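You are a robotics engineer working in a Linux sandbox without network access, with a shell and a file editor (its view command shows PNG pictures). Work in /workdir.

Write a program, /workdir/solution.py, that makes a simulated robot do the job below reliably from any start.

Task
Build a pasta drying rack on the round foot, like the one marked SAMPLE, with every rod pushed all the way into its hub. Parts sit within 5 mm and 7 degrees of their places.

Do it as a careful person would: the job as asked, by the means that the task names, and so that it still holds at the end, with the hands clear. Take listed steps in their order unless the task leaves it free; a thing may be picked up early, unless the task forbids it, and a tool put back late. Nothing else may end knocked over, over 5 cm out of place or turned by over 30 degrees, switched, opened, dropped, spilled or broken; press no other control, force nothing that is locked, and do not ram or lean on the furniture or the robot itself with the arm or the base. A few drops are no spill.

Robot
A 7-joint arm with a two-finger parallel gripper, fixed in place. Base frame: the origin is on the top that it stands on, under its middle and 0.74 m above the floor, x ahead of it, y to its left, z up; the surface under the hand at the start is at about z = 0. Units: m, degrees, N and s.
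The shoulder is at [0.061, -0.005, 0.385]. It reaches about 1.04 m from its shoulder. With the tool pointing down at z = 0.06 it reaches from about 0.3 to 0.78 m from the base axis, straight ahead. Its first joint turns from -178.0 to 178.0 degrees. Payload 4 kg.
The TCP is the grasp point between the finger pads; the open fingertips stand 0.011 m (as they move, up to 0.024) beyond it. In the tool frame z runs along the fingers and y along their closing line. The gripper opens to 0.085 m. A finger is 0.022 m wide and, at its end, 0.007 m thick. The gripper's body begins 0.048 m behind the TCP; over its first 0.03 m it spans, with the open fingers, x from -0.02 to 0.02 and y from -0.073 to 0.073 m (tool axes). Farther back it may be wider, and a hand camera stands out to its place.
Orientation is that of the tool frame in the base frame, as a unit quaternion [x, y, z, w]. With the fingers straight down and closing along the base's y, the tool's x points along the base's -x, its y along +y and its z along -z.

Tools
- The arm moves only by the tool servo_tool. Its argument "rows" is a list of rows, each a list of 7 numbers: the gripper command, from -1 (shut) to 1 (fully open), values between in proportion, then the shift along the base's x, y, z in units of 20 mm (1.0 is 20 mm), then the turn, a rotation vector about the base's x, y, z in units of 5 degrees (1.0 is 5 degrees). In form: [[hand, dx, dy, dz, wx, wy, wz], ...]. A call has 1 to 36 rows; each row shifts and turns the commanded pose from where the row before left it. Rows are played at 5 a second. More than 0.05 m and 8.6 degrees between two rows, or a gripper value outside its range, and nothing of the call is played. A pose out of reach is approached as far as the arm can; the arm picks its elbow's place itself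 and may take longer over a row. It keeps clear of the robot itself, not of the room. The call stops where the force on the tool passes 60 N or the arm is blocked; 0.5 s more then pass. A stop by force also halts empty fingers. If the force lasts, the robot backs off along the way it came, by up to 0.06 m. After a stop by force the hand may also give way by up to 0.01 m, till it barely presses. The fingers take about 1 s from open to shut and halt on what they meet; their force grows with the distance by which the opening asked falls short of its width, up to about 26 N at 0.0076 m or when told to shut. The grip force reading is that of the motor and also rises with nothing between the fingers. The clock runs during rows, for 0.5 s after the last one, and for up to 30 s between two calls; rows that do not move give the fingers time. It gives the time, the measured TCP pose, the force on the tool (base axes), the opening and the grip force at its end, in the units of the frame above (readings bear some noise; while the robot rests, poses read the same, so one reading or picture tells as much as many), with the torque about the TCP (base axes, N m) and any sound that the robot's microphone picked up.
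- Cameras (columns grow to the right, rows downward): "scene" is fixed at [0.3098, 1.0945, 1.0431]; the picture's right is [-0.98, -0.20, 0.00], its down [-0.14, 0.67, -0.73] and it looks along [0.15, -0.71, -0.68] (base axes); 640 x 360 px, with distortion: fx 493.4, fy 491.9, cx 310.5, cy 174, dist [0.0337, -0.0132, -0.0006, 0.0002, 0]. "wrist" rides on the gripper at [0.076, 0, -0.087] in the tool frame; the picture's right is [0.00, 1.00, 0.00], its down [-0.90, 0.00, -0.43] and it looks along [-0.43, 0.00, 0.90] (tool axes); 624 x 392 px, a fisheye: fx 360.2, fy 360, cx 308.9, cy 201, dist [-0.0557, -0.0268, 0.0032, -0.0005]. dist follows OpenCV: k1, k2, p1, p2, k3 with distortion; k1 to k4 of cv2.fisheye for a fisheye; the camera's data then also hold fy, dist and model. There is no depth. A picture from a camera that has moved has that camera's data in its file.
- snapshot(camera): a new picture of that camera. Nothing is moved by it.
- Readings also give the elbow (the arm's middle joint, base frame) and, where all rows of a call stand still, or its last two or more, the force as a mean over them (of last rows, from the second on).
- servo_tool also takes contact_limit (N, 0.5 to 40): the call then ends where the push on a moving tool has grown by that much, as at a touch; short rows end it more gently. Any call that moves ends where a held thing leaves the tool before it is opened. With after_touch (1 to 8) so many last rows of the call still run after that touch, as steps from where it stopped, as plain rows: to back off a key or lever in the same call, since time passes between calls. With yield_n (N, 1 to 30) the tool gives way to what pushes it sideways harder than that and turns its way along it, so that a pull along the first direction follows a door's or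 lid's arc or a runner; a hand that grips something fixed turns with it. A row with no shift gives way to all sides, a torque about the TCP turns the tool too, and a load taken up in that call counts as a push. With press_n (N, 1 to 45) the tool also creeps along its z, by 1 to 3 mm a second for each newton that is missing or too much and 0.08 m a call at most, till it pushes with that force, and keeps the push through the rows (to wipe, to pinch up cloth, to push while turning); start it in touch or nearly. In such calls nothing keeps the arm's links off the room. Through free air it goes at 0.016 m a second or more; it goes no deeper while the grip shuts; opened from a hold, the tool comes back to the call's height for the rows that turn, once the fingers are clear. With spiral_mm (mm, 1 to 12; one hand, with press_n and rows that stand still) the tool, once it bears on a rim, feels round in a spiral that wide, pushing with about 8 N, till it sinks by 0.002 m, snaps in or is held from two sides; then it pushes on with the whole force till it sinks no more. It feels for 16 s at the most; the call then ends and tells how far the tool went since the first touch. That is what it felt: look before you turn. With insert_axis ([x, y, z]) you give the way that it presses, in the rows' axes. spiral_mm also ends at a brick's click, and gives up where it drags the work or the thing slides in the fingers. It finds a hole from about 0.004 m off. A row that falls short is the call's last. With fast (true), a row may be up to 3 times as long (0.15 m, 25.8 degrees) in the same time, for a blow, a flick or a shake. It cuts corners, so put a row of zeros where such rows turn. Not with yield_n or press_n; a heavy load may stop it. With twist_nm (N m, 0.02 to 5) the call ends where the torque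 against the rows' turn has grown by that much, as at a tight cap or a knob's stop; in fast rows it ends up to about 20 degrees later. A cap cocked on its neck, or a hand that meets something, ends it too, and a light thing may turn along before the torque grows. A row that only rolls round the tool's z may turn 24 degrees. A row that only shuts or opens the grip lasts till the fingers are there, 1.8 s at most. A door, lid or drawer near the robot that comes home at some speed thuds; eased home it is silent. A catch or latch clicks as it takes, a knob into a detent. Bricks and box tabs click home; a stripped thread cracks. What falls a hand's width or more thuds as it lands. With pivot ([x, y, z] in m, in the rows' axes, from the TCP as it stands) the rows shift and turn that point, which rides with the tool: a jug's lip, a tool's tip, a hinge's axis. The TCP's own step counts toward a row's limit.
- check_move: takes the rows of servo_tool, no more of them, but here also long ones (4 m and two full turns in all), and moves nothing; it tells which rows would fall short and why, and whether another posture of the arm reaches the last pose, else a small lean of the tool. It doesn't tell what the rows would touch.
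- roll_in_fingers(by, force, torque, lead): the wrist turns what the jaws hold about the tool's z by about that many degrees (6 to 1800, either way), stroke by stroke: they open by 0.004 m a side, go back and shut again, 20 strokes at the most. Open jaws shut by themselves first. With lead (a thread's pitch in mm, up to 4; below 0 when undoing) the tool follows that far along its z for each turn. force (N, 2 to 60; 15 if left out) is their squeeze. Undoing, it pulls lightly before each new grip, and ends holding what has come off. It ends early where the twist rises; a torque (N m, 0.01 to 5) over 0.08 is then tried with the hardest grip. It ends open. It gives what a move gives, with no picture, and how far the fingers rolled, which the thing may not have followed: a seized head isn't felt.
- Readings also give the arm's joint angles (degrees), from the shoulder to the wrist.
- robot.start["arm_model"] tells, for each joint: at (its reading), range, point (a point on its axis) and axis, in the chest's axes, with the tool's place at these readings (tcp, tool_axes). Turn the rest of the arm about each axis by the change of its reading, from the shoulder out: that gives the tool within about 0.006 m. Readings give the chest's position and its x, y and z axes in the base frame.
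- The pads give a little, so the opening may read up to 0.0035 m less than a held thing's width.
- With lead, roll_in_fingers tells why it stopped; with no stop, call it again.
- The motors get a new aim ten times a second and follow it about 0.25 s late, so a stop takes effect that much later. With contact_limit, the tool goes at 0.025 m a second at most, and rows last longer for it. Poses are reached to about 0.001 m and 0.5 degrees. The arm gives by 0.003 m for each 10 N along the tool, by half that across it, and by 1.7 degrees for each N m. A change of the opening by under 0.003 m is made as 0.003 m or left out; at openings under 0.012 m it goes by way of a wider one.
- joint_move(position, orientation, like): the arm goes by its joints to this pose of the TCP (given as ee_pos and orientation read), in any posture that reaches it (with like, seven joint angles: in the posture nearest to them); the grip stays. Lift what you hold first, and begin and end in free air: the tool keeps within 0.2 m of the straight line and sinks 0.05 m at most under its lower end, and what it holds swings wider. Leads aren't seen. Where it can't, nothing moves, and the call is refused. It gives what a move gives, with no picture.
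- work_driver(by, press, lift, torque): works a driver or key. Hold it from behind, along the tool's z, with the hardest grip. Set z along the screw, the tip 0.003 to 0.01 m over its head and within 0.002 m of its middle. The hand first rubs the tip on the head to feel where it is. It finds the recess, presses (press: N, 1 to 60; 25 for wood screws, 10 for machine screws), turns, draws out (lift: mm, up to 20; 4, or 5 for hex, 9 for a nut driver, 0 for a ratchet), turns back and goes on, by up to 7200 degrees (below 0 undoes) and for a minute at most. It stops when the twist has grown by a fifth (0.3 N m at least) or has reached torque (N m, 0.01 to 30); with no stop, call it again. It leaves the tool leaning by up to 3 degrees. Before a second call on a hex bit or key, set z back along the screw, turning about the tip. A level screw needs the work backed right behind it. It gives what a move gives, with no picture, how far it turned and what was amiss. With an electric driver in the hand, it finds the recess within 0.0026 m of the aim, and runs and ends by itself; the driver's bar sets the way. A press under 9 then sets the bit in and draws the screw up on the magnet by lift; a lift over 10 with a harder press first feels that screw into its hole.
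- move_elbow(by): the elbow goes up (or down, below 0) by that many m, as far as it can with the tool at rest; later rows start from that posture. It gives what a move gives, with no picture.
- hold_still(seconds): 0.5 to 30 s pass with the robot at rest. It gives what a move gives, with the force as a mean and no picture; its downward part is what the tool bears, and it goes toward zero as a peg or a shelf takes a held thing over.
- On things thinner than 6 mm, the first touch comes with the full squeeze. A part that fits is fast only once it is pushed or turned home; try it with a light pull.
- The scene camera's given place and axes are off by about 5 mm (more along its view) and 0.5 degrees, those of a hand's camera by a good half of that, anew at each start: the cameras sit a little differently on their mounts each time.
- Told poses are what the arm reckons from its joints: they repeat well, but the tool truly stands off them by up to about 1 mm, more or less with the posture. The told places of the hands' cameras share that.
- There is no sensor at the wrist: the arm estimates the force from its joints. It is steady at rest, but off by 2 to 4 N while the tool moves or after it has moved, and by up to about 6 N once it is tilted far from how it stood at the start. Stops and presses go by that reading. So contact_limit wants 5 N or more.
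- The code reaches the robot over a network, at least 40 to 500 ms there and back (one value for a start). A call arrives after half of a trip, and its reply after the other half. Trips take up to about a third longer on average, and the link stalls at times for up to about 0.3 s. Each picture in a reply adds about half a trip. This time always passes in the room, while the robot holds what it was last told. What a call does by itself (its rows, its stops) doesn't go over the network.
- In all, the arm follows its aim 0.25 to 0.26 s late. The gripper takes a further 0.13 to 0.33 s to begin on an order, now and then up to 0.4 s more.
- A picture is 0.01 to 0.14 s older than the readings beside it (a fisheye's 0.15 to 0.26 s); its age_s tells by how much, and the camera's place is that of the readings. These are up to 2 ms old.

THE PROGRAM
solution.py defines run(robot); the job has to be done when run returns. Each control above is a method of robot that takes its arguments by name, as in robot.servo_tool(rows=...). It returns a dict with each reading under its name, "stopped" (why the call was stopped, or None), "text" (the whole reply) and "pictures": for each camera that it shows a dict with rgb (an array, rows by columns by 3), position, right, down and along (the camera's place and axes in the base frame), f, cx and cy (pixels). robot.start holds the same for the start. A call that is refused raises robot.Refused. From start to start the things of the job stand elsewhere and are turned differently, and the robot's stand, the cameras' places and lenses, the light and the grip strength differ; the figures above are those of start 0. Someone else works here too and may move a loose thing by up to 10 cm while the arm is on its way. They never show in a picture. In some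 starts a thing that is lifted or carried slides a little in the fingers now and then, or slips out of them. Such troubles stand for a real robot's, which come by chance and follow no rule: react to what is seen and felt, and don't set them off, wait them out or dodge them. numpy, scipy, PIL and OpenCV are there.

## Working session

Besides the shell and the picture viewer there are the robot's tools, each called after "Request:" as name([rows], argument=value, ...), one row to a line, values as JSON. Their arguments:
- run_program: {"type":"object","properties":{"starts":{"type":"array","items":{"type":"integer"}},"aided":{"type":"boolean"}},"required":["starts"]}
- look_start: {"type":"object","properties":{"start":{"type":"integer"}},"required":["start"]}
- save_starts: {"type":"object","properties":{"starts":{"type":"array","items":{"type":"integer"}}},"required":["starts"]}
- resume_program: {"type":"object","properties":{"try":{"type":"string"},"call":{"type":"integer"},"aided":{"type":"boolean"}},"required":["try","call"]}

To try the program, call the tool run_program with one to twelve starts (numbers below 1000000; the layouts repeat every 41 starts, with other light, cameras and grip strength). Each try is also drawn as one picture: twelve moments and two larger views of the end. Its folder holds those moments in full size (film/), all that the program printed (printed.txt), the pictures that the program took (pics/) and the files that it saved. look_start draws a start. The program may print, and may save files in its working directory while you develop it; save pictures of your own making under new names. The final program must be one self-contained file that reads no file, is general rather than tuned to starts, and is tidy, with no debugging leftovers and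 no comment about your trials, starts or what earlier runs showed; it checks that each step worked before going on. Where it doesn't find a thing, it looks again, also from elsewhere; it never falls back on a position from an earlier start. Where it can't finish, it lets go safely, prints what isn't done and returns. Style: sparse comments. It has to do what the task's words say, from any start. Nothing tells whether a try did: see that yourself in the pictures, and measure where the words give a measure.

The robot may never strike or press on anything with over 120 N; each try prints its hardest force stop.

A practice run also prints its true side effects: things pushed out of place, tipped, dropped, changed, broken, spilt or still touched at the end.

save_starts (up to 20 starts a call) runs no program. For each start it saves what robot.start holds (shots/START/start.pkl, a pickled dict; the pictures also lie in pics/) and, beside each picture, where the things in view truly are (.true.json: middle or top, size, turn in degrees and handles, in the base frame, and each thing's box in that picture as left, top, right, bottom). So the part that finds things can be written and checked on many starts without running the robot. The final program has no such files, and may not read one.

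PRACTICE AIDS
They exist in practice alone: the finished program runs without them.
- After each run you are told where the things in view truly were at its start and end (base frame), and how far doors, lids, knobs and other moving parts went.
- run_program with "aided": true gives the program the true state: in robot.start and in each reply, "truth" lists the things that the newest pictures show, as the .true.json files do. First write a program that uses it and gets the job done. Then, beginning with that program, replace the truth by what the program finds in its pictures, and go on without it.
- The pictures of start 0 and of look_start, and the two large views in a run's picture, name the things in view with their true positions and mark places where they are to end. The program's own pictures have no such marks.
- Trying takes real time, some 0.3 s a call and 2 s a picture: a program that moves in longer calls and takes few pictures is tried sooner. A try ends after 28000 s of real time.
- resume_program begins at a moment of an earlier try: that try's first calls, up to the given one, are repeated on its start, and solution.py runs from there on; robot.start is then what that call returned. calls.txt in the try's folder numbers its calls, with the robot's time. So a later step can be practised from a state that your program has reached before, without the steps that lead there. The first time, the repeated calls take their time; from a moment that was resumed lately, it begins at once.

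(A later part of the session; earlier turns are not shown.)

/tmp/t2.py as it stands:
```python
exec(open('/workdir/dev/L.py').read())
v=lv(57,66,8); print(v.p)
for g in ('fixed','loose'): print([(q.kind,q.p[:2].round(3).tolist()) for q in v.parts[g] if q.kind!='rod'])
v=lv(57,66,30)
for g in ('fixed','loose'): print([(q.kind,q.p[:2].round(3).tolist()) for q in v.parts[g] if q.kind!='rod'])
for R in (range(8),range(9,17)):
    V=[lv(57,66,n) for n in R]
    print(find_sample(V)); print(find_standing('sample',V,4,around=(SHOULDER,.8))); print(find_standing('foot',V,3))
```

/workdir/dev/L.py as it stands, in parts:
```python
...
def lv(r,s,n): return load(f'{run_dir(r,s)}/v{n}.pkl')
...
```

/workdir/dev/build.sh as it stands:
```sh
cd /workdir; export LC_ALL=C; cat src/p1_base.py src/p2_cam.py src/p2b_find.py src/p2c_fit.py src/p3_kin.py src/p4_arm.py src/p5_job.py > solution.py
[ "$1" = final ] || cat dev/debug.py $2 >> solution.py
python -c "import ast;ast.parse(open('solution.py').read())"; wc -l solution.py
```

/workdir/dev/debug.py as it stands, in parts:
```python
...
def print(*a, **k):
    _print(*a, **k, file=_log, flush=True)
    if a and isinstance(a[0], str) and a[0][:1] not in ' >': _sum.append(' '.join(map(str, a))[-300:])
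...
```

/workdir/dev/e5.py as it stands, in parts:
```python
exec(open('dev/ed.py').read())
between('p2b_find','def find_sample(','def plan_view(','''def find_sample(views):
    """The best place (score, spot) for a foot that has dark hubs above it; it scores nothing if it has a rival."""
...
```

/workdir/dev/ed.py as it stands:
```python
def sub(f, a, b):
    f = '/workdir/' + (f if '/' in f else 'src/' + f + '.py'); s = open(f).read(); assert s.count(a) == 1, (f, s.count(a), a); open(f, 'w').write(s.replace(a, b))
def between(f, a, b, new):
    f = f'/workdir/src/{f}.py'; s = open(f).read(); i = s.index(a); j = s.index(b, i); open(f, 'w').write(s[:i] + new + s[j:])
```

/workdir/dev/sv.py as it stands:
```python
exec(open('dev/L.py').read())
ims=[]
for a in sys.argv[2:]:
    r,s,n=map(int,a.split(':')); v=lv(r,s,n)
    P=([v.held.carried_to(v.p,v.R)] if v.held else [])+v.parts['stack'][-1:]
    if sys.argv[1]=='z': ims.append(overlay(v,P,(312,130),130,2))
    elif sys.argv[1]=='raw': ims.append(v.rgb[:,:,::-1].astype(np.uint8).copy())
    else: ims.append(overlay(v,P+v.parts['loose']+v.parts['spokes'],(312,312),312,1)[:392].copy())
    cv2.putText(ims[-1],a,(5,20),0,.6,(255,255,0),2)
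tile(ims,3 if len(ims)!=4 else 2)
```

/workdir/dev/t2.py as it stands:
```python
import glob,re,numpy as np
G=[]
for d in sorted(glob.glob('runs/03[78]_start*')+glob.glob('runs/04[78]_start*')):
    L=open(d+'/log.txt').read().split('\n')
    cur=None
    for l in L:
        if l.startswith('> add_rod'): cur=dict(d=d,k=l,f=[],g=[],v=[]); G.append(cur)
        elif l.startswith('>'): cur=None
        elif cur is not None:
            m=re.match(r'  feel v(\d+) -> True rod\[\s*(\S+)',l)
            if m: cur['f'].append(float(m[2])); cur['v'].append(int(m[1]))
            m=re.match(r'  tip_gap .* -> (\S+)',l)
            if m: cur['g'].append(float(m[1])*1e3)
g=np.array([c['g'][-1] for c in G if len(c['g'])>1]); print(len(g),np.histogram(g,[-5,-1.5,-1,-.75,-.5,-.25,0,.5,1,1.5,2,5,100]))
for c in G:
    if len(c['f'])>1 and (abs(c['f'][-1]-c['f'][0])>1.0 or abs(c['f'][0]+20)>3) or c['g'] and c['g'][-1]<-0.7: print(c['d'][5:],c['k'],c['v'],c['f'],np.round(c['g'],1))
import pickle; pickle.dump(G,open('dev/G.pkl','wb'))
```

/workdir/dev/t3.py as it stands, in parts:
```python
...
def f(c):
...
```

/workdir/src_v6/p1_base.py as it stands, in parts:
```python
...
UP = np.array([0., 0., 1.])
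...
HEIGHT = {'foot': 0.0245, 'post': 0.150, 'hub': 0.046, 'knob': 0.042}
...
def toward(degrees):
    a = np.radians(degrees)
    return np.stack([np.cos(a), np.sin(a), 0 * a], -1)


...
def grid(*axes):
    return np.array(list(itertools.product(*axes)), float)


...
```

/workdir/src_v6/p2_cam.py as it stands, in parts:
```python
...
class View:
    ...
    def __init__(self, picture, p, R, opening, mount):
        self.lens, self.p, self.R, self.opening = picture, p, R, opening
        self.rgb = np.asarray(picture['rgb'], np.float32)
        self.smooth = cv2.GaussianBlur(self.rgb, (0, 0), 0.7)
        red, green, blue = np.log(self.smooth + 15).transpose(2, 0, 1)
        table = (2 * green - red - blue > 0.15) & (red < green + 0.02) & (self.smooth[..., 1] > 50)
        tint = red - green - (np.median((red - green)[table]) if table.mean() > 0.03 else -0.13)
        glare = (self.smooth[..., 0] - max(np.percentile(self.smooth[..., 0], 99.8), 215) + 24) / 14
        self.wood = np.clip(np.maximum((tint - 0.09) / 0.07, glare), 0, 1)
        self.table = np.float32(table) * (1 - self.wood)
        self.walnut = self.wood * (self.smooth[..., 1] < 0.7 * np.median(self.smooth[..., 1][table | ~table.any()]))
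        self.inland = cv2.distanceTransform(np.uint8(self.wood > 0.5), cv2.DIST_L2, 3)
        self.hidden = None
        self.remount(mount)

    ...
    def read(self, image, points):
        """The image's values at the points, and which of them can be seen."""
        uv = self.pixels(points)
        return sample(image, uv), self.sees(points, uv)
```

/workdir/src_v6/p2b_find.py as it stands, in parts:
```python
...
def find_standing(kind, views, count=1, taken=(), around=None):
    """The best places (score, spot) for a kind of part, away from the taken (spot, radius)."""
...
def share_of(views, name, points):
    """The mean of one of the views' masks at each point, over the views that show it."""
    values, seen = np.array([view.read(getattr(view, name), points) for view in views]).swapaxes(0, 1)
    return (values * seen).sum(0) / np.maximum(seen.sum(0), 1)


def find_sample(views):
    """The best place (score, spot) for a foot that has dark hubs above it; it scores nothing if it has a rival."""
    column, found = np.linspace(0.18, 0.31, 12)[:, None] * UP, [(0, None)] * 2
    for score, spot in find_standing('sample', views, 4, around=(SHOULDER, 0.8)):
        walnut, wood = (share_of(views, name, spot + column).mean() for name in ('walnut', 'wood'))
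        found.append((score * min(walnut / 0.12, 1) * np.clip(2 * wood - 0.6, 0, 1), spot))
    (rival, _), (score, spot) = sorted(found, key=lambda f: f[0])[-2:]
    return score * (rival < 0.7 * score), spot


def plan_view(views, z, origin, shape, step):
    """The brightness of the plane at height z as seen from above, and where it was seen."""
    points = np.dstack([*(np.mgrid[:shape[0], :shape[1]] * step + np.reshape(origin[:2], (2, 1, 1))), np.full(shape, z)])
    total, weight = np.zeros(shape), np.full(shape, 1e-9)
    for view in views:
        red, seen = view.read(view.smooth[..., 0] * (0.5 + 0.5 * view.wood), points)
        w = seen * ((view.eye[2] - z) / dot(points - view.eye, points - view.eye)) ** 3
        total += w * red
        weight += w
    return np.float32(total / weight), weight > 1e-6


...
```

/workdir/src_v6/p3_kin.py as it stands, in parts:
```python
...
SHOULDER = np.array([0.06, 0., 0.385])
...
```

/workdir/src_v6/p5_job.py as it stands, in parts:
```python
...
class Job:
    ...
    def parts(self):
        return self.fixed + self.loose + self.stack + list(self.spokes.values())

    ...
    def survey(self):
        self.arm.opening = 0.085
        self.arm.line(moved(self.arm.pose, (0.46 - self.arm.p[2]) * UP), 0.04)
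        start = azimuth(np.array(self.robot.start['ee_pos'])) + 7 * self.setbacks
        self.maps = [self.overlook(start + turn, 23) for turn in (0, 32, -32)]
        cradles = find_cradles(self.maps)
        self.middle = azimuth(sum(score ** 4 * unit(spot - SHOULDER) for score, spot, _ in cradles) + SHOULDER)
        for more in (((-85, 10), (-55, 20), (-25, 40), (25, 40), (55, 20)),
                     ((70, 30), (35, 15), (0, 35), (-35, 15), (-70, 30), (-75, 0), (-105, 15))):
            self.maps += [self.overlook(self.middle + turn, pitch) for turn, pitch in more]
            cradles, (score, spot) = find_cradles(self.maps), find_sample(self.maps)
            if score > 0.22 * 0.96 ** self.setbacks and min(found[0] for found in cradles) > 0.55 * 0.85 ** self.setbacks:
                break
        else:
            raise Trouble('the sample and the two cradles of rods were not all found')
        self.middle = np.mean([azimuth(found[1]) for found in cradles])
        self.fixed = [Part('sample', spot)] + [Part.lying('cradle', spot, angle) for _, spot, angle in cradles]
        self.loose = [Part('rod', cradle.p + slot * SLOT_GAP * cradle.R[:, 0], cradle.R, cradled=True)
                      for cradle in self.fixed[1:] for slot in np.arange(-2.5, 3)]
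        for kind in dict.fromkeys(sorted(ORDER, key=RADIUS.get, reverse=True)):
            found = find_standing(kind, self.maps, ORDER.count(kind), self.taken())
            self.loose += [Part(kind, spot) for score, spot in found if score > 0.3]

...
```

```bash
cd /workdir && cat > /tmp/e6.py <<'EOF'
exec(open('/workdir/dev/ed.py').read())
between('p2b_find','def find_sample(','def plan_view(','''def find_sample(views):
    """The best place (score, spot) for a foot that has three tiers of rods above it, with gaps between them."""
    rods = np.arange(12)[:, None, None]
    star = toward(np.arange(0, 90, 2.)[:, None, None] + 30 * rods[..., 0]) * np.linspace(0.09, 0.16, 5)[:, None]
    star = star + (0.2 + HEIGHT['hub'] * (rods % 3)) * UP
    found = [(0, None)]
    for _, spot in find_standing('sample', views, 4, around=(SHOULDER, 0.8)):
        close = spot + grid(*[np.linspace(-0.016, 0.016, 9)] * 2, [0])
        wood = share_of(views, 'wood', close[:, None, None, None] + star).mean((2, 3))
        scores = (wood - np.roll(wood, 7, 1)).max(1)
        found.append((scores.max(), close[scores.argmax()]))
    return max(found, key=lambda f: f[0])


''')
sub('p5_job','score > 0.22 * 0.96 ** self.setbacks','score > 0.45 * 0.96 ** self.setbacks')
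sub('p2_cam',"        self.walnut = self.wood * (self.smooth[..., 1] < 0.7 * np.median(self.smooth[..., 1][table | ~table.any()]))\n","")
EOF
python /tmp/e6.py; grep -n walnut src/*.py; python /tmp/t2.py | sed -n '6p;9p'; echo; grep -B4 'rod slid' runs/057_start66/log.txt | grep -E ' rod\[' | grep ' m ' | cut -c1-140;  grep -B4 'rod slid' runs/057_start{57,58,60}/log.txt -h | grep -E ' rod\[' | grep ' m ' | cut -c1-140
```

```text
(np.float32(0.84204715), array([ 0.332 , -0.2435,  0.    ]))
(np.float32(0.8281292), array([ 0.342 , -0.2557,  0.    ]))

      m [v69] q0.97 rod[368.9 318.  261.5]y-53.7 d[0.  0.  0.7] tilt 0.5
      m [v69] q0.97 rod[369.  318.  260.7]y-53.7 d[0.1 0.  0. ] tilt 0.0
      m [v98] q0.93 rod[433.6 325.9 308. ]y-113.2 d[ 0.1 -0.   0.7] tilt 0.3
      m [v98] q0.93 rod[433.5 325.9 307.3]y-113.2 d[-0.  0.  0.] tilt 0.1
      m [v135] q1.00 rod[398.6 330.9 354.1]y-82.6 d[-0.   0.1  0.2] tilt 0.0
      m [v135] q1.00 rod[398.6 330.9 353.9]y-82.6 d[ 0.   0.1 -0. ] tilt 0.0
      m [v142] q0.87 rod[400.9 318.3 354.2]y-83.3 d[  1.4 -12.4   0.9] tilt 0.3
      m [v149] q0.96 rod[399.1 330.6 353.5]y-82.8 d[-0.  -0.   0.3] tilt 0.1
      m [v149] q0.96 rod[399.1 330.6 353.2]y-82.8 d[-0. -0.  0.] tilt 0.0
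      m [v84] q0.98 rod[423.  184.5 306. ]y-23.3 d[ 0.   0.2 -1.9] tilt 2.6
      m [v91] q0.92 rod[423.2 184.5 306.6]y-23.2 d[-0.1  0.1 -0.9] tilt 1.1
      m [v91] q0.90 rod[423.2 184.3 307.5]y-23.1 d[-0.  -0.1  0. ] tilt 0.2
      m [v52] q0.87 rod[ 581.2 -189.1  260.5]y-122.4 d[ 0.   0.1 -1.7] tilt 4.2
      m [v125] q0.95 rod[ 543.5 -311.2  304.9]y87.4 d[-0.1  0.1 -1.4] tilt 1.8
      m [v125] q0.95 rod[ 543.5 -311.2  306.2]y87.5 d[-0.1  0.  -0. ] tilt 0.0
      m [v140] q0.91 rod[ 479.6 -242.7  309. ]y-2.4 d[ 0.1 -0.   1.4] tilt 0.4
      m [v140] q0.96 rod[ 479.6 -242.7  307.7]y-2.4 d[0.1 0.  0. ] tilt 0.0
      m [v122] q0.92 rod[439.9 -88.9 353.6]y-0.0 ax[ 1. -0.  0.] d[ 0.  -0.   0.3] tilt 0.1
      m [v122] q0.92 rod[439.9 -88.9 353.3]y0.0 ax[1.    0.    0.002] d[ 0. -0. -0.] tilt 0.0
      m [v143] q1.00 rod[ 505.7 -154.7  353.6]y90.0 d[-0.   0.2  0.6] tilt 0.1
      m [v143] q1.00 rod[ 505.7 -154.8  352.9]y90.0 d[-0.  0. -0.] tilt 0.1
```

```bash
cd /workdir && for s in 66 60; do grep -B12 'rod slid' runs/057_start$s/log.txt | grep -A3 '  pick' | grep -vE '^--|elbow' | sed 's/q=\[[^]]*\]//' | cut -c1-170; done
```

```text
  pick rod[587.4 107.   18. ]y56.6 f -> None w=0.0117 pose=[  0.596   0.125   0.033  56.643   0.    -10.   ]  rod[-19.9   0.   15.4]y0.2 ax[1.    0.003 0.002]
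      m [v68] q0.92 rod[581.8 105.7  93.6]y56.5 d[-2.6 -3.8  0.8] tilt 0.6
  feel v68 -> True rod[-24.5   0.   14.6]y0.1 ax[1.    0.003 0.012] lp=0.7
  pick rod[614.8  89.   18. ]y56.5 f -> None w=0.0117 pose=[  0.624   0.107   0.033  56.526   0.    -10.   ]  rod[-20.6   0.   14.8]y0.1 ax[1.    0.001 0.   ]
      m [v97] q0.93 rod[608.4  87.8  94.9]y56.3 d[-2.6 -3.7  0.9] tilt 0.8
  feel v97 -> True rod[-25.1   0.1  13.9]y0.1 ax[1.    0.001 0.014] lp=0.8
      m [v98] q0.93 rod[433.6 325.9 308. ]y-113.2 d[ 0.1 -0.   0.7] tilt 0.3
  pick rod[668.4  53.3  18. ]y56.5 f -> None w=0.0121 pose=[  0.676   0.07    0.034  56.518   7.5   -10.   ]  rod[-20.2   0.   14.3]y-0.1 ax[ 0.991 -0.001  0.131]
      m [v134] q0.95 rod[661.4  49.6  94.4]y56.1 d[-2.3 -3.2  1.7] tilt 1.5
  feel v134 -> True rod[-23.8   0.2  12.1]y-0.0 ax[ 0.988 -0.     0.157] lp=9.1
  pick rod[589.1 108.3  18. ]y57.0 f -> None w=0.0121 pose=[   0.58     0.09     0.033 -122.994    0.     -10.   ]  rod[-19.8   0.   15.3]y0.2 ax[ 1.     0.003 -0.001]
      m [v141] q0.87 rod[591.9 106.1  94.4]y-123.1 d[ 0.4 -0.1  1.8] tilt 1.2
      m [v141] q0.87 rod[591.7 106.4  92.6]y-122.9 d[ 0.1  0.2 -0. ] tilt 0.1
  feel v141 -> True rod[-19.8  -0.   15.3]y0.1 ax[ 1.     0.002 -0.001] lp=-0.1
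  pick rod[695.   37.4  18. ]y56.5 f -> None w=0.0117 pose=[ 0.707  0.051  0.034 56.504  7.5   10.   ]  rod[-19.7   0.   13. ]y-0.2 ax[ 0.991 -0.003  0.133]
      m [v148] q0.91 rod[694.7  28.3  94.2]y56.7 d[-2.4 -4.3  1.6] tilt 1.8
  feel v148 -> True rod[-24.4   0.2  10.6]y-0.1 ax[ 0.987 -0.001  0.163] lp=9.4
      m [v149] q0.96 rod[399.1 330.6 353.5]y-82.8 d[-0.  -0.   0.3] tilt 0.1
  pick rod[414.4 295.6  18. ]y33.4 f -> None w=0.012 pose=[ 0.433  0.304  0.033 33.417  0.    10.   ]  rod[-19.9   0.   15. ]y0.1 ax[ 1.     0.001 -0.003]
      m [v121] q0.93 rod[414.5 290.2  93.8]y33.5 d[-2.7 -2.1  1.4] tilt 1.2
  feel v121 -> True rod[-23.4   0.   13.6]y0.1 ax[1.    0.002 0.018] lp=1.0
      m [v122] q0.92 rod[439.9 -88.9 353.6]y-0.0 ax[ 1. -0.  0.] d[ 0.  -0.   0.3] tilt 0.1
  pick rod[396.  323.7  18. ]y33.3 f -> None w=0.0117 pose=[ 0.413  0.335  0.032 33.28   0.     0.   ]  rod[-20.1   0.   14.2]y-0.2 ax[ 1.    -0.003  0.001]
      m [v142] q0.92 rod[393.5 321.6  93. ]y33.2 d[-3.1 -2.2  0.5] tilt 1.2
  feel v142 -> True rod[-23.9   0.2  13.6]y-0.1 ax[ 1.    -0.001  0.022] lp=1.2
      m [v143] q1.00 rod[ 505.7 -154.7  353.6]y90.0 d[-0.   0.2  0.6] tilt 0.1
```

```bash
cd /workdir && bash dev/build.sh
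```

```text
2003 solution.py
```

Request:
run_program(starts=[67,68,69,70,72,73,74,77,82,83,84,85])

```text
start 67: the program ran to its end; ended at 1085 s after 567 calls; force stops 0; side effects: none; picture: runs/058_start67/film.png
truly, at the start (base frame, m): round rack foot middle [0.399, 0.01, 0.02], turned 3.0 degrees; rack post middle [0.268, -0.058, 0.083], turned -52.0 degrees; rack hub middle [0.53, -0.134, 0.031], turned -167.0 degrees; drying rod middle [0.485, -0.481, 0.018], turned 99.0 degrees; drying rod middle [0.48, -0.451, 0.018], turned 99.0 degrees; drying rod middle [0.475, -0.42, 0.018], turned 99.0 degrees; drying rod middle [0.47, -0.388, 0.018], turned 99.0 degrees; rack hub middle [0.559, -0.016, 0.031], turned 104.0 degrees; drying rod middle [0.466, -0.356, 0.018], turned 99.0 degrees; drying rod middle [0.461, -0.325, 0.018], turned 99.0 degrees; drying rod middle [0.434, 0.221, 0.018], turned 82.0 degrees; drying rod middle [0.438, 0.253, 0.018], turned 82.0 degrees; rack hub middle [0.154, 0.235, 0.031], turned 2.0 degrees; drying rod middle [0.442, 0.285, 0.018], turned 82.0 degrees; drying rod middle [0.447, 0.316, 0.018], turned 82.0 degrees; drying rod middle [0.451, 0.348, 0.018], turned 82.0 degrees
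truly, at the end (base frame, m): round rack foot middle [0.46, 0.075, 0.02], turned 11.0 degrees; rack post middle [0.46, 0.075, 0.107], turned 10.0 degrees; rack hub middle [0.46, 0.075, 0.251], turned -50.0 degrees; drying rod middle [0.544, 0.046, 0.293], turned -109.0 degrees; drying rod middle [0.378, 0.105, 0.292], turned 71.0 degrees; drying rod middle [0.431, -0.008, 0.292], turned 161.0 degrees; drying rod middle [0.49, 0.159, 0.292], turned -18.0 degrees; rack hub middle [0.46, 0.075, 0.205], turned 100.0 degrees; drying rod middle [0.518, 0.008, 0.246], turned -138.0 degrees; drying rod middle [0.404, 0.143, 0.246], turned 41.0 degrees; drying rod middle [0.547, 0.092, 0.2], turned -80.0 degrees; drying rod middle [0.373, 0.06, 0.2], turned 100.0 degrees; rack hub middle [0.461, 0.075, 0.296], turned 70.0 degrees; drying rod middle [0.444, 0.162, 0.2], turned 11.0 degrees; drying rod middle [0.476, -0.012, 0.2], turned -169.0 degrees; drying rod middle [0.527, 0.133, 0.246], turned -49.0 degrees
the rod slid in the fingers. | The rack is built. | END 1084.1 pics 140

start 68: the program ran to its end; ended at 1004 s after 539 calls; force stops 0; side effects: none; picture: runs/058_start68/film.png
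truly, at the start (base frame, m): round rack foot middle [0.386, 0.239, 0.02], turned 117.0 degrees; rack post middle [0.261, 0.067, 0.083], turned 175.0 degrees; rack hub middle [0.398, 0.434, 0.031], turned 132.0 degrees; drying rod middle [0.718, 0.155, 0.018], turned 143.0 degrees; drying rod middle [0.694, 0.173, 0.018], turned 143.0 degrees; drying rod middle [0.669, 0.192, 0.018], turned 143.0 degrees; drying rod middle [0.643, 0.211, 0.018], turned 143.0 degrees; rack hub middle [-0.017, 0.257, 0.031], turned -122.0 degrees; drying rod middle [0.617, 0.23, 0.018], turned 143.0 degrees; drying rod middle [0.592, 0.25, 0.018], turned 143.0 degrees; drying rod middle [0.246, 0.493, 0.018], turned 169.0 degrees; drying rod middle [0.215, 0.499, 0.018], turned 169.0 degrees; rack hub middle [0.061, 0.359, 0.031], turned -47.0 degrees; drying rod middle [0.183, 0.505, 0.018], turned 169.0 degrees; drying rod middle [0.152, 0.511, 0.018], turned 169.0 degrees; drying rod middle [0.12, 0.518, 0.018], turned 169.0 degrees
truly, at the end (base frame, m): round rack foot middle [0.386, 0.239, 0.02], turned 116.0 degrees; rack post middle [0.386, 0.239, 0.107], turned -154.0 degrees; rack hub middle [0.386, 0.239, 0.205], turned 115.0 degrees; drying rod middle [0.392, 0.328, 0.292], turned -4.0 degrees; drying rod middle [0.314, 0.29, 0.246], turned 55.0 degrees; drying rod middle [0.424, 0.16, 0.2], turned -154.0 degrees; drying rod middle [0.348, 0.319, 0.2], turned 26.0 degrees; rack hub middle [0.387, 0.24, 0.296], turned -95.0 degrees; drying rod middle [0.307, 0.201, 0.2], turned 116.0 degrees; drying rod middle [0.466, 0.277, 0.2], turned -63.0 degrees; drying rod middle [0.435, 0.314, 0.246], turned -33.0 degrees; drying rod middle [0.337, 0.167, 0.246], turned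 146.0 degrees; rack hub middle [0.387, 0.24, 0.251], turned -35.0 degrees; drying rod middle [0.459, 0.19, 0.246], turned -125.0 degrees; drying rod middle [0.38, 0.152, 0.292], turned 176.0 degrees; drying rod middle [0.299, 0.245, 0.293], turned 87.0 degrees
The rack is built. | END 1003.2 pics 132

start 69: the program ran to its end; ended at 1572 s after 734 calls; force stops 0; side effects: none; picture: runs/058_start69/film.png
truly, at the start (base frame, m): round rack foot middle [0.464, 0.072, 0.02], turned 45.0 degrees; rack post middle [0.529, -0.11, 0.083], turned -148.0 degrees; rack hub middle [0.596, 0.256, 0.031], turned -71.0 degrees; drying rod middle [0.777, -0.13, 0.018], turned 127.0 degrees; drying rod middle [0.759, -0.106, 0.018], turned 127.0 degrees; drying rod middle [0.739, -0.08, 0.018], turned 127.0 degrees; drying rod middle [0.72, -0.055, 0.018], turned 127.0 degrees; rack hub middle [0.516, 0.328, 0.031], turned 100.0 degrees; drying rod middle [0.701, -0.029, 0.018], turned 127.0 degrees; drying rod middle [0.682, -0.004, 0.018], turned 127.0 degrees; drying rod middle [0.354, 0.405, 0.018], turned 114.0 degrees; drying rod middle [0.341, 0.434, 0.018], turned 114.0 degrees; rack hub middle [0.266, 0.157, 0.031], turned -77.0 degrees; drying rod middle [0.328, 0.463, 0.018], turned 114.0 degrees; drying rod middle [0.314, 0.493, 0.018], turned 114.0 degrees; drying rod middle [0.301, 0.522, 0.018], turned 114.0 degrees
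truly, at the end (base frame, m): round rack foot middle [0.506, 0.075, 0.02], turned 41.0 degrees; rack post middle [0.506, 0.075, 0.107], turned -138.0 degrees; rack hub middle [0.506, 0.075, 0.205], turned -48.0 degrees; drying rod middle [0.59, 0.047, 0.246], turned -109.0 degrees; drying rod middle [0.536, 0.158, 0.246], turned -20.0 degrees; drying rod middle [0.564, 0.008, 0.2], turned -139.0 degrees; drying rod middle [0.448, 0.141, 0.2], turned 42.0 degrees; rack hub middle [0.506, 0.075, 0.296], turned -168.0 degrees; drying rod middle [0.439, 0.018, 0.2], turned 131.0 degrees; drying rod middle [0.572, 0.134, 0.2], turned -48.0 degrees; drying rod middle [0.479, -0.009, 0.246], turned 163.0 degrees; drying rod middle [0.488, 0.161, 0.292], turned 12.0 degrees; rack hub middle [0.506, 0.075, 0.251], turned -108.0 degrees; drying rod middle [0.422, 0.102, 0.246], turned 73.0 degrees; drying rod middle [0.523, -0.012, 0.292], turned -169.0 degrees; drying rod middle [0.42, 0.057, 0.292], turned 101.0 degrees
the post slipped. | the fingers missed the hub. | the rod slid in the fingers. | the rod slid in the fingers. | The rack is built. | END 1570.6 pics 182

start 70: the program ran to its end; ended at 1334 s after 696 calls; force stops 0; side effects: none; picture: runs/058_start70/film.png
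truly, at the start (base frame, m): round rack foot middle [0.4, 0.293, 0.02], turned -162.0 degrees; rack post middle [0.51, 0.177, 0.083], turned -1.0 degrees; rack hub middle [0.524, 0.383, 0.031], turned -125.0 degrees; drying rod middle [0.747, -0.033, 0.018], turned 153.0 degrees; drying rod middle [0.72, -0.02, 0.018], turned 153.0 degrees; drying rod middle [0.692, -0.005, 0.018], turned 153.0 degrees; drying rod middle [0.663, 0.009, 0.018], turned 153.0 degrees; rack hub middle [0.083, 0.367, 0.031], turned 148.0 degrees; drying rod middle [0.635, 0.024, 0.018], turned 153.0 degrees; drying rod middle [0.606, 0.038, 0.018], turned 153.0 degrees; drying rod middle [0.392, 0.493, 0.018], turned 130.0 degrees; drying rod middle [0.371, 0.517, 0.018], turned 130.0 degrees; rack hub middle [0.181, 0.257, 0.031], turned 34.0 degrees; drying rod middle [0.351, 0.542, 0.018], turned 130.0 degrees; drying rod middle [0.33, 0.566, 0.018], turned 130.0 degrees; drying rod middle [0.31, 0.591, 0.018], turned 130.0 degrees
truly, at the end (base frame, m): round rack foot middle [0.401, 0.293, 0.02], turned -160.0 degrees; rack post middle [0.401, 0.293, 0.107], turned 20.0 degrees; rack hub middle [0.401, 0.293, 0.205], turned -160.0 degrees; drying rod middle [0.488, 0.278, 0.292], turned -101.0 degrees; drying rod middle [0.314, 0.307, 0.292], turned 82.0 degrees; drying rod middle [0.384, 0.206, 0.292], turned 169.0 degrees; drying rod middle [0.417, 0.38, 0.292], turned 167.0 degrees; rack hub middle [0.401, 0.293, 0.296], turned 171.0 degrees; drying rod middle [0.468, 0.236, 0.246], turned -130.0 degrees; drying rod middle [0.344, 0.226, 0.246], turned 140.0 degrees; drying rod middle [0.483, 0.324, 0.2], turned -69.0 degrees; drying rod middle [0.318, 0.263, 0.2],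 turned 109.0 degrees; rack hub middle [0.401, 0.293, 0.251], turned 141.0 degrees; drying rod middle [0.37, 0.376, 0.2], turned 21.0 degrees; drying rod middle [0.431, 0.21, 0.2], turned -160.0 degrees; drying rod middle [0.458, 0.361, 0.246], turned -41.0 degrees
the rod slid in the fingers. | the rod slid in the fingers. | the rod slid in the fingers. | The rack is built. | END 1333.2 pics 155

start 72: the program ran to its end; ended at 1494 s after 823 calls; force stops 0; side effects: none; picture: runs/058_start72/film.png
truly, at the start (base frame, m): round rack foot middle [0.34, 0.047, 0.02], turned -69.0 degrees; rack post middle [0.496, -0.096, 0.083], turned -175.0 degrees; rack hub middle [0.6, -0.008, 0.031], turned 137.0 degrees; drying rod middle [0.588, -0.336, 0.018], turned 74.0 degrees; drying rod middle [0.597, -0.307, 0.018], turned 74.0 degrees; drying rod middle [0.605, -0.276, 0.018], turned 74.0 degrees; drying rod middle [0.614, -0.245, 0.018], turned 74.0 degrees; rack hub middle [0.569, 0.119, 0.031], turned -16.0 degrees; drying rod middle [0.622, -0.214, 0.018], turned 74.0 degrees; drying rod middle [0.631, -0.184, 0.018], turned 74.0 degrees; drying rod middle [0.444, 0.318, 0.018], turned 101.0 degrees; drying rod middle [0.438, 0.349, 0.018], turned 101.0 degrees; rack hub middle [0.471, 0.195, 0.031], turned -19.0 degrees; drying rod middle [0.432, 0.381, 0.018], turned 101.0 degrees; drying rod middle [0.426, 0.412, 0.018], turned 101.0 degrees; drying rod middle [0.42, 0.444, 0.018], turned 101.0 degrees
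truly, at the end (base frame, m): round rack foot middle [0.461, 0.046, 0.02], turned -63.0 degrees; rack post middle [0.461, 0.046, 0.107], turned -152.0 degrees; rack hub middle [0.461, 0.045, 0.251], turned 149.0 degrees; drying rod middle [0.373, 0.051, 0.292], turned 86.0 degrees; drying rod middle [0.456, -0.043, 0.292], turned 176.0 degrees; drying rod middle [0.535, -0.003, 0.246], turned -124.0 degrees; drying rod middle [0.509, 0.119, 0.246], turned -33.0 degrees; rack hub middle [0.461, 0.045, 0.205], turned -61.0 degrees; drying rod middle [0.421, 0.125, 0.2], turned 27.0 degrees; drying rod middle [0.382, 0.006, 0.2], turned 117.0 degrees; drying rod middle [0.54, 0.085, 0.2], turned -64.0 degrees; drying rod middle [0.501, -0.033, 0.2], turned -153.0 degrees; rack hub middle [0.461, 0.045, 0.296], turned -2.0 degrees; drying rod middle [0.413, -0.029, 0.246], turned 146.0 degrees; drying rod middle [0.467, 0.133, 0.292], turned -3.0 degrees; drying rod middle [0.388, 0.094, 0.246], turned 57.0 degrees
the rod slid in the fingers. | the rod slid in the fingers. | the knob slipped. | The rack is built. | END 1493.5 pics 193

start 73: the program ran to its end; ended at 1548 s after 781 calls; force stops 3, the hardest at 84 N; side effects: dryer knob on the floor; picture: runs/058_start73/film.png
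truly, at the start (base frame, m): round rack foot middle [0.555, 0.038, 0.02], turned 157.0 degrees; rack post middle [0.77, 0.073, 0.083], turned 127.0 degrees; rack hub middle [0.552, 0.222, 0.031], turned -23.0 degrees; drying rod middle [0.822, -0.183, 0.018], turned 144.0 degrees; drying rod middle [0.798, -0.165, 0.018], turned 144.0 degrees; drying rod middle [0.772, -0.146, 0.018], turned 144.0 degrees; drying rod middle [0.746, -0.127, 0.018], turned 144.0 degrees; rack hub middle [0.332, -0.002, 0.031], turned 60.0 degrees; drying rod middle [0.721, -0.108, 0.018], turned 144.0 degrees; drying rod middle [0.695, -0.089, 0.018], turned 144.0 degrees; drying rod middle [0.344, 0.289, 0.018], turned 159.0 degrees; drying rod middle [0.314, 0.301, 0.018], turned 159.0 degrees; rack hub middle [0.422, 0.156, 0.031], turned -77.0 degrees; drying rod middle [0.285, 0.312, 0.018], turned 159.0 degrees; drying rod middle [0.255, 0.323, 0.018], turned 159.0 degrees; drying rod middle [0.225, 0.335, 0.018], turned 159.0 degrees
truly, at the end (base frame, m): round rack foot middle [0.555, 0.038, 0.02], turned 158.0 degrees; rack post middle [0.555, 0.038, 0.107], turned 158.0 degrees; rack hub middle [0.555, 0.038, 0.251], turned 8.0 degrees; drying rod middle [0.468, 0.025, 0.246], turned 100.0 degrees; drying rod middle [0.543, 0.125, 0.246], turned -173.0 degrees; drying rod middle [0.637, 0.006, 0.2], turned 68.0 degrees; drying rod middle [0.475, 0.074, 0.2], turned 66.0 degrees; rack hub middle [0.555, 0.038, 0.296], turned 38.0 degrees; drying rod middle [0.519, -0.042, 0.2], turned 156.0 degrees; drying rod middle [0.591, 0.119, 0.2], turned -23.0 degrees; drying rod middle [0.567, -0.049, 0.246], turned -173.0 degrees; drying rod middle [0.643, 0.049, 0.246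], turned -85.0 degrees; rack hub middle [0.555, 0.038, 0.205], turned -22.0 degrees; drying rod middle [0.502, 0.108, 0.292], turned -143.0 degrees; drying rod middle [0.612, -0.03, 0.293], turned 40.0 degrees; drying rod middle [0.486, -0.016, 0.293], turned -52.0 degrees
the rod slid in the fingers. | a rod did not go into its hole. | a rod did not go into its hole. | the rod slid in the fingers. | the knob slipped. | the arm ran into something. | the arm did not get where it should. | the arm ran into something. | the arm ran into something. | Giving up: too many setbacks. | Not in place: knob. | END 1547.6 pics 215

start 74: the program ran to its end; ended at 1162 s after 641 calls; force stops 0; side effects: none; picture: runs/058_start74/film.png
truly, at the start (base frame, m): round rack foot middle [0.346, 0.254, 0.02], turned 127.0 degrees; rack post middle [0.457, 0.066, 0.083], turned 115.0 degrees; rack hub middle [0.491, 0.288, 0.031], turned -112.0 degrees; drying rod middle [0.646, 0.056, 0.018], turned 121.0 degrees; drying rod middle [0.631, 0.082, 0.018], turned 121.0 degrees; drying rod middle [0.614, 0.109, 0.018], turned 121.0 degrees; drying rod middle [0.598, 0.137, 0.018], turned 121.0 degrees; rack hub middle [0.114, 0.53, 0.031], turned 135.0 degrees; drying rod middle [0.582, 0.164, 0.018], turned 121.0 degrees; drying rod middle [0.565, 0.192, 0.018], turned 121.0 degrees; drying rod middle [0.365, 0.435, 0.018], turned 118.0 degrees; drying rod middle [0.35, 0.463, 0.018], turned 118.0 degrees; rack hub middle [0.017, 0.334, 0.031], turned 59.0 degrees; drying rod middle [0.335, 0.492, 0.018], turned 118.0 degrees; drying rod middle [0.32, 0.52, 0.018], turned 118.0 degrees; drying rod middle [0.305, 0.548, 0.018], turned 118.0 degrees
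truly, at the end (base frame, m): round rack foot middle [0.345, 0.254, 0.02], turned 128.0 degrees; rack post middle [0.346, 0.253, 0.107], turned 128.0 degrees; rack hub middle [0.346, 0.254, 0.205], turned -142.0 degrees; drying rod middle [0.433, 0.267, 0.293], turned -81.0 degrees; drying rod middle [0.258, 0.243, 0.292], turned 98.0 degrees; drying rod middle [0.334, 0.341, 0.292], turned 9.0 degrees; drying rod middle [0.265, 0.288, 0.246], turned 68.0 degrees; rack hub middle [0.346, 0.254, 0.296], turned -173.0 degrees; drying rod middle [0.38, 0.335, 0.246], turned -22.0 degrees; drying rod middle [0.294, 0.325, 0.2], turned 37.0 degrees; drying rod middle [0.416, 0.308, 0.2], turned -52.0 degrees; drying rod middle [0.276, 0.2, 0.2], turned 127.0 degrees; rack hub middle [0.346, 0.254, 0.251], turned 158.0 degrees; drying rod middle [0.4, 0.184, 0.2], turned -142.0 degrees; drying rod middle [0.313, 0.172, 0.246], turned 158.0 degrees; drying rod middle [0.427, 0.22, 0.246], turned -113.0 degrees
the rod slid in the fingers. | the rod slid in the fingers. | The rack is built. | END 1161.4 pics 146

start 77: the program ran to its end; ended at 1134 s after 579 calls; force stops 0; side effects: none; picture: runs/058_start77/film.png
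truly, at the start (base frame, m): round rack foot middle [0.363, 0.19, 0.02], turned 129.0 degrees; rack post middle [0.677, -0.121, 0.083], turned 25.0 degrees; rack hub middle [0.509, 0.23, 0.031], turned -103.0 degrees; drying rod middle [0.622, 0.0, 0.018], turned 157.0 degrees; drying rod middle [0.594, 0.012, 0.018], turned 157.0 degrees; drying rod middle [0.565, 0.024, 0.018], turned 157.0 degrees; drying rod middle [0.535, 0.036, 0.018], turned 157.0 degrees; rack hub middle [0.302, 0.022, 0.031], turned 147.0 degrees; drying rod middle [0.506, 0.049, 0.018], turned 157.0 degrees; drying rod middle [0.476, 0.061, 0.018], turned 157.0 degrees; drying rod middle [0.311, 0.362, 0.018], turned 133.0 degrees; drying rod middle [0.29, 0.386, 0.018], turned 133.0 degrees; rack hub middle [0.214, 0.661, 0.031], turned 108.0 degrees; drying rod middle [0.268, 0.409, 0.018], turned 133.0 degrees; drying rod middle [0.246, 0.433, 0.018], turned 133.0 degrees; drying rod middle [0.224, 0.456, 0.018], turned 133.0 degrees
truly, at the end (base frame, m): round rack foot middle [0.37, 0.24, 0.02], turned 127.0 degrees; rack post middle [0.37, 0.24, 0.107], turned 36.0 degrees; rack hub middle [0.37, 0.24, 0.205], turned -143.0 degrees; drying rod middle [0.458, 0.249, 0.293], turned -84.0 degrees; drying rod middle [0.283, 0.231, 0.292], turned -86.0 degrees; drying rod middle [0.38, 0.153, 0.292], turned -173.0 degrees; drying rod middle [0.451, 0.204, 0.246], turned 65.0 degrees; rack hub middle [0.371, 0.24, 0.251], turned -113.0 degrees; drying rod middle [0.335, 0.159, 0.246], turned -24.0 degrees; drying rod middle [0.423, 0.169, 0.2], turned 36.0 degrees; drying rod middle [0.442, 0.291, 0.2], turned -54.0 degrees; drying rod middle [0.299, 0.187, 0.2], turned 126.0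 degrees; rack hub middle [0.371, 0.24, 0.296], turned -173.0 degrees; drying rod middle [0.318, 0.311, 0.2], turned 37.0 degrees; drying rod middle [0.406, 0.321, 0.246], turned -23.0 degrees; drying rod middle [0.29, 0.275, 0.246], turned 67.0 degrees
the rod slid in the fingers. | The rack is built. | END 1133.0 pics 149

start 82: the program ran to its end; ended at 1325 s after 632 calls; force stops 0; side effects: none; picture: runs/058_start82/film.png
truly, at the start (base frame, m): round rack foot middle [0.569, 0.084, 0.02], turned 127.0 degrees; rack post middle [0.799, 0.087, 0.083], turned -57.0 degrees; rack hub middle [0.163, 0.368, 0.031], turned -126.0 degrees; drying rod middle [0.807, -0.126, 0.018], turned 127.0 degrees; drying rod middle [0.789, -0.102, 0.018], turned 127.0 degrees; drying rod middle [0.769, -0.076, 0.018], turned 127.0 degrees; drying rod middle [0.75, -0.05, 0.018], turned 127.0 degrees; rack hub middle [0.218, 0.081, 0.031], turned 21.0 degrees; drying rod middle [0.731, -0.025, 0.018], turned 127.0 degrees; drying rod middle [0.712, 0.001, 0.018], turned 127.0 degrees; drying rod middle [0.383, 0.25, 0.018], turned 133.0 degrees; drying rod middle [0.362, 0.274, 0.018], turned 133.0 degrees; rack hub middle [0.402, 0.132, 0.031], turned 47.0 degrees; drying rod middle [0.34, 0.297, 0.018], turned 133.0 degrees; drying rod middle [0.318, 0.32, 0.018], turned 133.0 degrees; drying rod middle [0.296, 0.344, 0.018], turned 133.0 degrees
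truly, at the end (base frame, m): round rack foot middle [0.534, 0.12, 0.02], turned 124.0 degrees; rack post middle [0.535, 0.12, 0.107], turned 34.0 degrees; rack hub middle [0.535, 0.121, 0.296], turned -86.0 degrees; drying rod middle [0.623, 0.127, 0.292], turned -86.0 degrees; drying rod middle [0.542, 0.033, 0.292], turned -175.0 degrees; drying rod middle [0.615, 0.083, 0.246], turned -114.0 degrees; drying rod middle [0.497, 0.042, 0.246], turned 155.0 degrees; rack hub middle [0.535, 0.121, 0.251], turned 64.0 degrees; drying rod middle [0.585, 0.048, 0.2], turned -145.0 degrees; drying rod middle [0.462, 0.071, 0.2], turned 125.0 degrees; drying rod middle [0.607, 0.171, 0.2], turned -56.0 degrees; drying rod middle [0.485, 0.194, 0.2], turned 34.0 degrees; rack hub middle [0.535, 0.121, 0.205], turned 34.0 degrees; drying rod middle [0.572, 0.201, 0.246], turned -24.0 degrees; drying rod middle [0.455, 0.159, 0.246], turned 65.0 degrees; drying rod middle [0.528, 0.209, 0.292], turned 5.0 degrees
The rack is built. | END 1323.9 pics 148

start 83: the program ran to its end; ended at 1629 s after 719 calls; force stops 0; side effects: none; picture: runs/058_start83/film.png
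truly, at the start (base frame, m): round rack foot middle [0.387, -0.076, 0.02], turned 114.0 degrees; rack post middle [0.336, -0.271, 0.083], turned -19.0 degrees; rack hub middle [0.634, -0.058, 0.031], turned -29.0 degrees; drying rod middle [0.582, -0.396, 0.018], turned 104.0 degrees; drying rod middle [0.575, -0.367, 0.018], turned 104.0 degrees; drying rod middle [0.568, -0.336, 0.018], turned 104.0 degrees; drying rod middle [0.56, -0.305, 0.018], turned 104.0 degrees; rack hub middle [0.542, -0.057, 0.031], turned -160.0 degrees; drying rod middle [0.553, -0.273, 0.018], turned 104.0 degrees; drying rod middle [0.545, -0.242, 0.018], turned 104.0 degrees; drying rod middle [0.516, 0.167, 0.018], turned 121.0 degrees; drying rod middle [0.5, 0.194, 0.018], turned 121.0 degrees; rack hub middle [0.337, 0.078, 0.031], turned 38.0 degrees; drying rod middle [0.483, 0.221, 0.018], turned 121.0 degrees; drying rod middle [0.467, 0.249, 0.018], turned 121.0 degrees; drying rod middle [0.45, 0.276, 0.018], turned 121.0 degrees
truly, at the end (base frame, m): round rack foot middle [0.43, -0.15, 0.02], turned 108.0 degrees; rack post middle [0.43, -0.15, 0.107], turned 18.0 degrees; rack hub middle [0.431, -0.151, 0.251], turned -42.0 degrees; drying rod middle [0.372, -0.216, 0.246], turned 137.0 degrees; drying rod middle [0.491, -0.086, 0.246], turned -42.0 degrees; drying rod middle [0.459, -0.234, 0.2], turned -159.0 degrees; drying rod middle [0.404, -0.067, 0.2], turned 19.0 degrees; rack hub middle [0.431, -0.151, 0.205], turned -72.0 degrees; drying rod middle [0.347, -0.178, 0.2], turned 109.0 degrees; drying rod middle [0.514, -0.122, 0.2], turned -71.0 degrees; drying rod middle [0.366, -0.091, 0.246], turned 47.0 degrees; drying rod middle [0.496, -0.211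, 0.246], turned -133.0 degrees; rack hub middle [0.431, -0.151, 0.296], turned -102.0 degrees; drying rod middle [0.45, -0.065, 0.292], turned -13.0 degrees; drying rod middle [0.345, -0.131, 0.292], turned 76.0 degrees; drying rod middle [0.517, -0.17, 0.292], turned 74.0 degrees
the hub slipped. | the rod slid in the fingers. | a rod did not go into its hole. | a rod did not go into its hole. | The rack is built. | END 1627.4 pics 175

start 84: the program ran to its end; ended at 1223 s after 674 calls; force stops 0; side effects: none; picture: runs/058_start84/film.png
truly, at the start (base frame, m): round rack foot middle [0.535, -0.094, 0.02], turned 119.0 degrees; rack post middle [0.387, -0.299, 0.083], turned -174.0 degrees; rack hub middle [0.228, 0.108, 0.031], turned -103.0 degrees; drying rod middle [0.516, -0.522, 0.018], turned 72.0 degrees; drying rod middle [0.525, -0.493, 0.018], turned 72.0 degrees; drying rod middle [0.535, -0.463, 0.018], turned 72.0 degrees; drying rod middle [0.545, -0.432, 0.018], turned 72.0 degrees; rack hub middle [0.336, -0.081, 0.031], turned 155.0 degrees; drying rod middle [0.555, -0.402, 0.018], turned 72.0 degrees; drying rod middle [0.564, -0.371, 0.018], turned 72.0 degrees; drying rod middle [0.546, 0.166, 0.018], turned 106.0 degrees; drying rod middle [0.538, 0.197, 0.018], turned 106.0 degrees; rack hub middle [0.665, 0.041, 0.031], turned 78.0 degrees; drying rod middle [0.529, 0.227, 0.018], turned 106.0 degrees; drying rod middle [0.52, 0.258, 0.018], turned 106.0 degrees; drying rod middle [0.511, 0.289, 0.018], turned 106.0 degrees
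truly, at the end (base frame, m): round rack foot middle [0.536, -0.095, 0.02], turned 122.0 degrees; rack post middle [0.536, -0.095, 0.107], turned -148.0 degrees; rack hub middle [0.536, -0.095, 0.296], turned 1.0 degrees; drying rod middle [0.624, -0.091, 0.292], turned -88.0 degrees; drying rod middle [0.448, -0.097, 0.292], turned 92.0 degrees; drying rod middle [0.613, -0.137, 0.246], turned -116.0 degrees; drying rod middle [0.495, -0.173, 0.246], turned 153.0 degrees; rack hub middle [0.536, -0.095, 0.251], turned -119.0 degrees; drying rod middle [0.584, -0.169, 0.2], turned -145.0 degrees; drying rod middle [0.461, -0.141, 0.2], turned 122.0 degrees; drying rod middle [0.61, -0.048, 0.2], turned -58.0 degrees; drying rod middle [0.489, -0.02, 0.2], turned 32.0 degrees; rack hub middle [0.536, -0.095, 0.205], turned 31.0 degrees; drying rod middle [0.579, -0.018, 0.246], turned -29.0 degrees; drying rod middle [0.458, -0.053, 0.246], turned 62.0 degrees; drying rod middle [0.533, -0.006, 0.292], turned 2.0 degrees
the rod slid in the fingers. | the rod slid in the fingers. | the rod slid in the fingers. | The rack is built. | END 1222.1 pics 168

start 85: the program ran to its end; ended at 1097 s after 614 calls; force stops 0; side effects: none; picture: runs/058_start85/film.png
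truly, at the start (base frame, m): round rack foot middle [0.431, -0.029, 0.02], turned 96.0 degrees; rack post middle [0.585, -0.102, 0.083], turned -140.0 degrees; rack hub middle [0.623, 0.016, 0.031], turned 21.0 degrees; drying rod middle [0.592, -0.419, 0.018], turned 106.0 degrees; drying rod middle [0.584, -0.39, 0.018], turned 106.0 degrees; drying rod middle [0.575, -0.359, 0.018], turned 106.0 degrees; drying rod middle [0.566, -0.329, 0.018], turned 106.0 degrees; rack hub middle [0.407, 0.127, 0.031], turned 136.0 degrees; drying rod middle [0.557, -0.298, 0.018], turned 106.0 degrees; drying rod middle [0.548, -0.267, 0.018], turned 106.0 degrees; drying rod middle [0.571, 0.221, 0.018], turned 107.0 degrees; drying rod middle [0.561, 0.252, 0.018], turned 107.0 degrees; rack hub middle [0.329, 0.325, 0.031], turned -17.0 degrees; drying rod middle [0.552, 0.282, 0.018], turned 107.0 degrees; drying rod middle [0.542, 0.313, 0.018], turned 107.0 degrees; drying rod middle [0.532, 0.343, 0.018], turned 107.0 degrees
truly, at the end (base frame, m): round rack foot middle [0.431, -0.028, 0.02], turned 96.0 degrees; rack post middle [0.432, -0.029, 0.107], turned -174.0 degrees; rack hub middle [0.432, -0.028, 0.251], turned 36.0 degrees; drying rod middle [0.513, -0.065, 0.293], turned 66.0 degrees; drying rod middle [0.396, -0.109, 0.292], turned 156.0 degrees; drying rod middle [0.381, 0.043, 0.246], turned 36.0 degrees; drying rod middle [0.504, 0.023, 0.246], turned -53.0 degrees; rack hub middle [0.432, -0.028, 0.205], turned -174.0 degrees; drying rod middle [0.423, 0.059, 0.2], turned 6.0 degrees; drying rod middle [0.52, -0.019, 0.2], turned -84.0 degrees; drying rod middle [0.344, -0.038, 0.2], turned 96.0 degrees; drying rod middle [0.441, -0.116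, 0.2], turned -174.0 degrees; rack hub middle [0.433, -0.028, 0.296], turned -24.0 degrees; drying rod middle [0.361, -0.081, 0.246], turned 127.0 degrees; drying rod middle [0.484, -0.1, 0.246], turned -143.0 degrees; drying rod middle [0.469, 0.052, 0.292], turned -24.0 degrees
The rack is built. | END 1096.8 pics 129
```

```bash
cd /workdir && grep -B9 -A60 'knob slipped' runs/058_start73/log.txt | grep -vE 'fit_spoke|elbow' | cut -c1-200 | head -36
```

```text
> add_part knob t=1176
      m [v158] q1.00 knob[490.4 299.3   0. ]y0.0 d[-0.3 -0.1  0. ] tilt 0.0
    play True None miss [-0.1 -0.5  0.1] pose [34.8  0.   0. ] F [-0.8, 1.4, 1.0] 
  pick knob[490.4 299.3   0. ]y0.0 f -> None w=0.0319 pose=[ 0.49   0.299  0.032 34.82   0.     0.   ] q=[27.7, 58.8, -11.7, 89.6, 18.5, 33.4, -14.6] knob[ 0.2  0.  32.8]y-0.2
      m [v159] q0.84 knob[491.3 299.1  74.6]y34.9 d[ 0.6  0.6 -0.3] tilt 1.6
      m [v159] q0.79 knob[491.3 299.1  74.9]y34.9 d[ 0.6  0.6 -0. ] tilt 0.1
  feel v159 -> True knob[ 1.  -0.1 32.8]y-0.2 lp=-0.1
    play False stopped in row 4: the held thing left the tool; th miss [ -18.3   77.7 -137.8] pose [17.2 -0.   0. ] F [0.3, 1.2, 0.4] [25.5, 41.6, -16.7, 83.7, 13.3, 56.6, -10.3]
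Setback: the knob slipped out of the fingers.
> recover t=1198
> on_rack knob[494.7 307.8 186.9]y35.4 t=1201
> check_rack t=1201
      m [v161,v162] q0.81 hub[554.9  38.  266.5]y128.0 d[-0.1  0.1 -0. ] tilt 0.0
      m [v161,v162] q0.62 foot[554.8  38.1  -0. ]y67.8 d[-0.2  0.1  0. ] tilt 0.0
> seek knob [0.4947 0.3078 0.2069] t=1210
> identify knob [0.4947 0.3078 0.2069] t=1210
    fit_fallen knob [v163,v164] [0.4947 0.3078 0.    ] -> [0.5490,knob[539.8 335.3  49.5]y147.6] (array([ 0.54,  0.84, -0.05]), '')
    fit_fallen knob [v165,v166] [0.5505 0.3522 0.    ] -> [0.5000,knob[615.6 306.1  12.6]y57.4] (array([ 0.84, -0.54,  0.03]), '')
> identify knob [ 0.5837 -0.8677  0.    ] t=1269
    play False stopped in row 11: the force on the tool passed it miss [ 34.2  87.8 169.8] pose [ -8.9  20.  -30. ] F [-0.6, 4.9, -1.5] [-43.9, 50.2, 16.7, 45.2, -5.6, 48.6, 46.1]
Setback: the arm ran into something.
> recover t=1284
> check_rack t=1285
      m [v175,v176] q0.76 hub[555.3  37.7 266.5]y128.0 d[ 0.4 -0.3  0. ] tilt 0.0
      m [v175,v176] q0.56 foot[555.   38.1  -0. ]y67.8 d[-0.4  0.4 -0. ] tilt 0.0
> add_part knob t=1296
> seek knob t=1296
> identify knob [ 0.298  -0.4648  0.    ] t=1322
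    fit_fallen knob [v184,v185] [ 0.298  -0.4648  0.    ] -> [0.2222,knob[ 334.2 -566.8   15.2]y90.0] (array([0.06, 0.02, 1.  ]), '')
> identify knob [ 0.4438 -0.5497  0.    ] t=1342
    play False None miss [10.8  2.7 14.3] pose [-105.1    0.     0. ] F [10.3, 9.3, 14.2] [-49.5, 55.8, 12.6, 30.5, -6.8, 91.8, -47.6]
    play False None miss [10.8  2.7 14.4] pose [-105.1    0.     0. ] F [10.4, 9.0, 14.1] [-49.5, 55.8, 12.6, 30.5, -6.8, 91.8, -47.6]
    play False None miss [10.8  2.7 14.3] pose [-105.1    0.     0. ] F [10.4, 9.1, 14.2] [-49.5, 55.8, 12.6, 30.5, -6.8, 91.8, -47.6]
Setback: the arm did not get where it should.
> recover t=1360
> check_rack t=1363
```

```bash
cd /workdir && python dev/sv.py raw 58:73:160 58:73:163 58:73:165 58:73:167 58:73:174 58:73:186; python - <<'EOF'
exec(open('/workdir/dev/L.py').read())
v=lv(58,73,174); print(v.p,[(q.kind,q.p) for q in v.parts['fixed']],v.d['middle'])
EOF
grep -B1 'ran into' runs/058_start73/log.txt | cut -c1-200 | tail -5; grep -E '^> identify' runs/058_start73/log.txt
```

```text
[ 0.5541 -0.6555  0.386 ] [('sample', array([ 0.5145, -0.3625,  0.    ])), ('cradle', array([0.265, 0.32 , 0.018])), ('cradle', array([ 0.76 , -0.136,  0.018]))] 23.180291257895696
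    play False stopped in row 9: the force on the tool passed its miss [10.4  2.3 22.1] pose [-105.8    0.     0. ] F [0.5, 2.2, 0.3] [-48.5, 59.8, 16.0, 31.9, -7.8, 86.1, -47.0]
Setback: the arm ran into something.
--
    play False stopped in row 13: the force on the tool passed it miss [-20.4  25.  190.4] pose [ -9.9  10.  -20. ] F [3.4, 2.9, 2.7] [-56.4, 47.8, -5.0, 36.4, 15.1, 68.3, 42.8]
Setback: the arm ran into something.
> identify knob [0.4947 0.3078 0.2069] t=1210
> identify knob [ 0.5837 -0.8677  0.    ] t=1269
> identify knob [ 0.298  -0.4648  0.    ] t=1322
> identify knob [ 0.4438 -0.5497  0.    ] t=1342
> identify knob [ 0.0431 -0.1419  0.    ] t=1403
> identify knob [ 0.3065 -0.4866  0.    ] t=1420
> identify knob [ 0.5079 -0.2579  0.    ] t=1434
> identify knob [ 0.4472 -0.5707  0.    ] t=1459
> identify knob [ 0.5067 -0.7696  0.    ] t=1524
```

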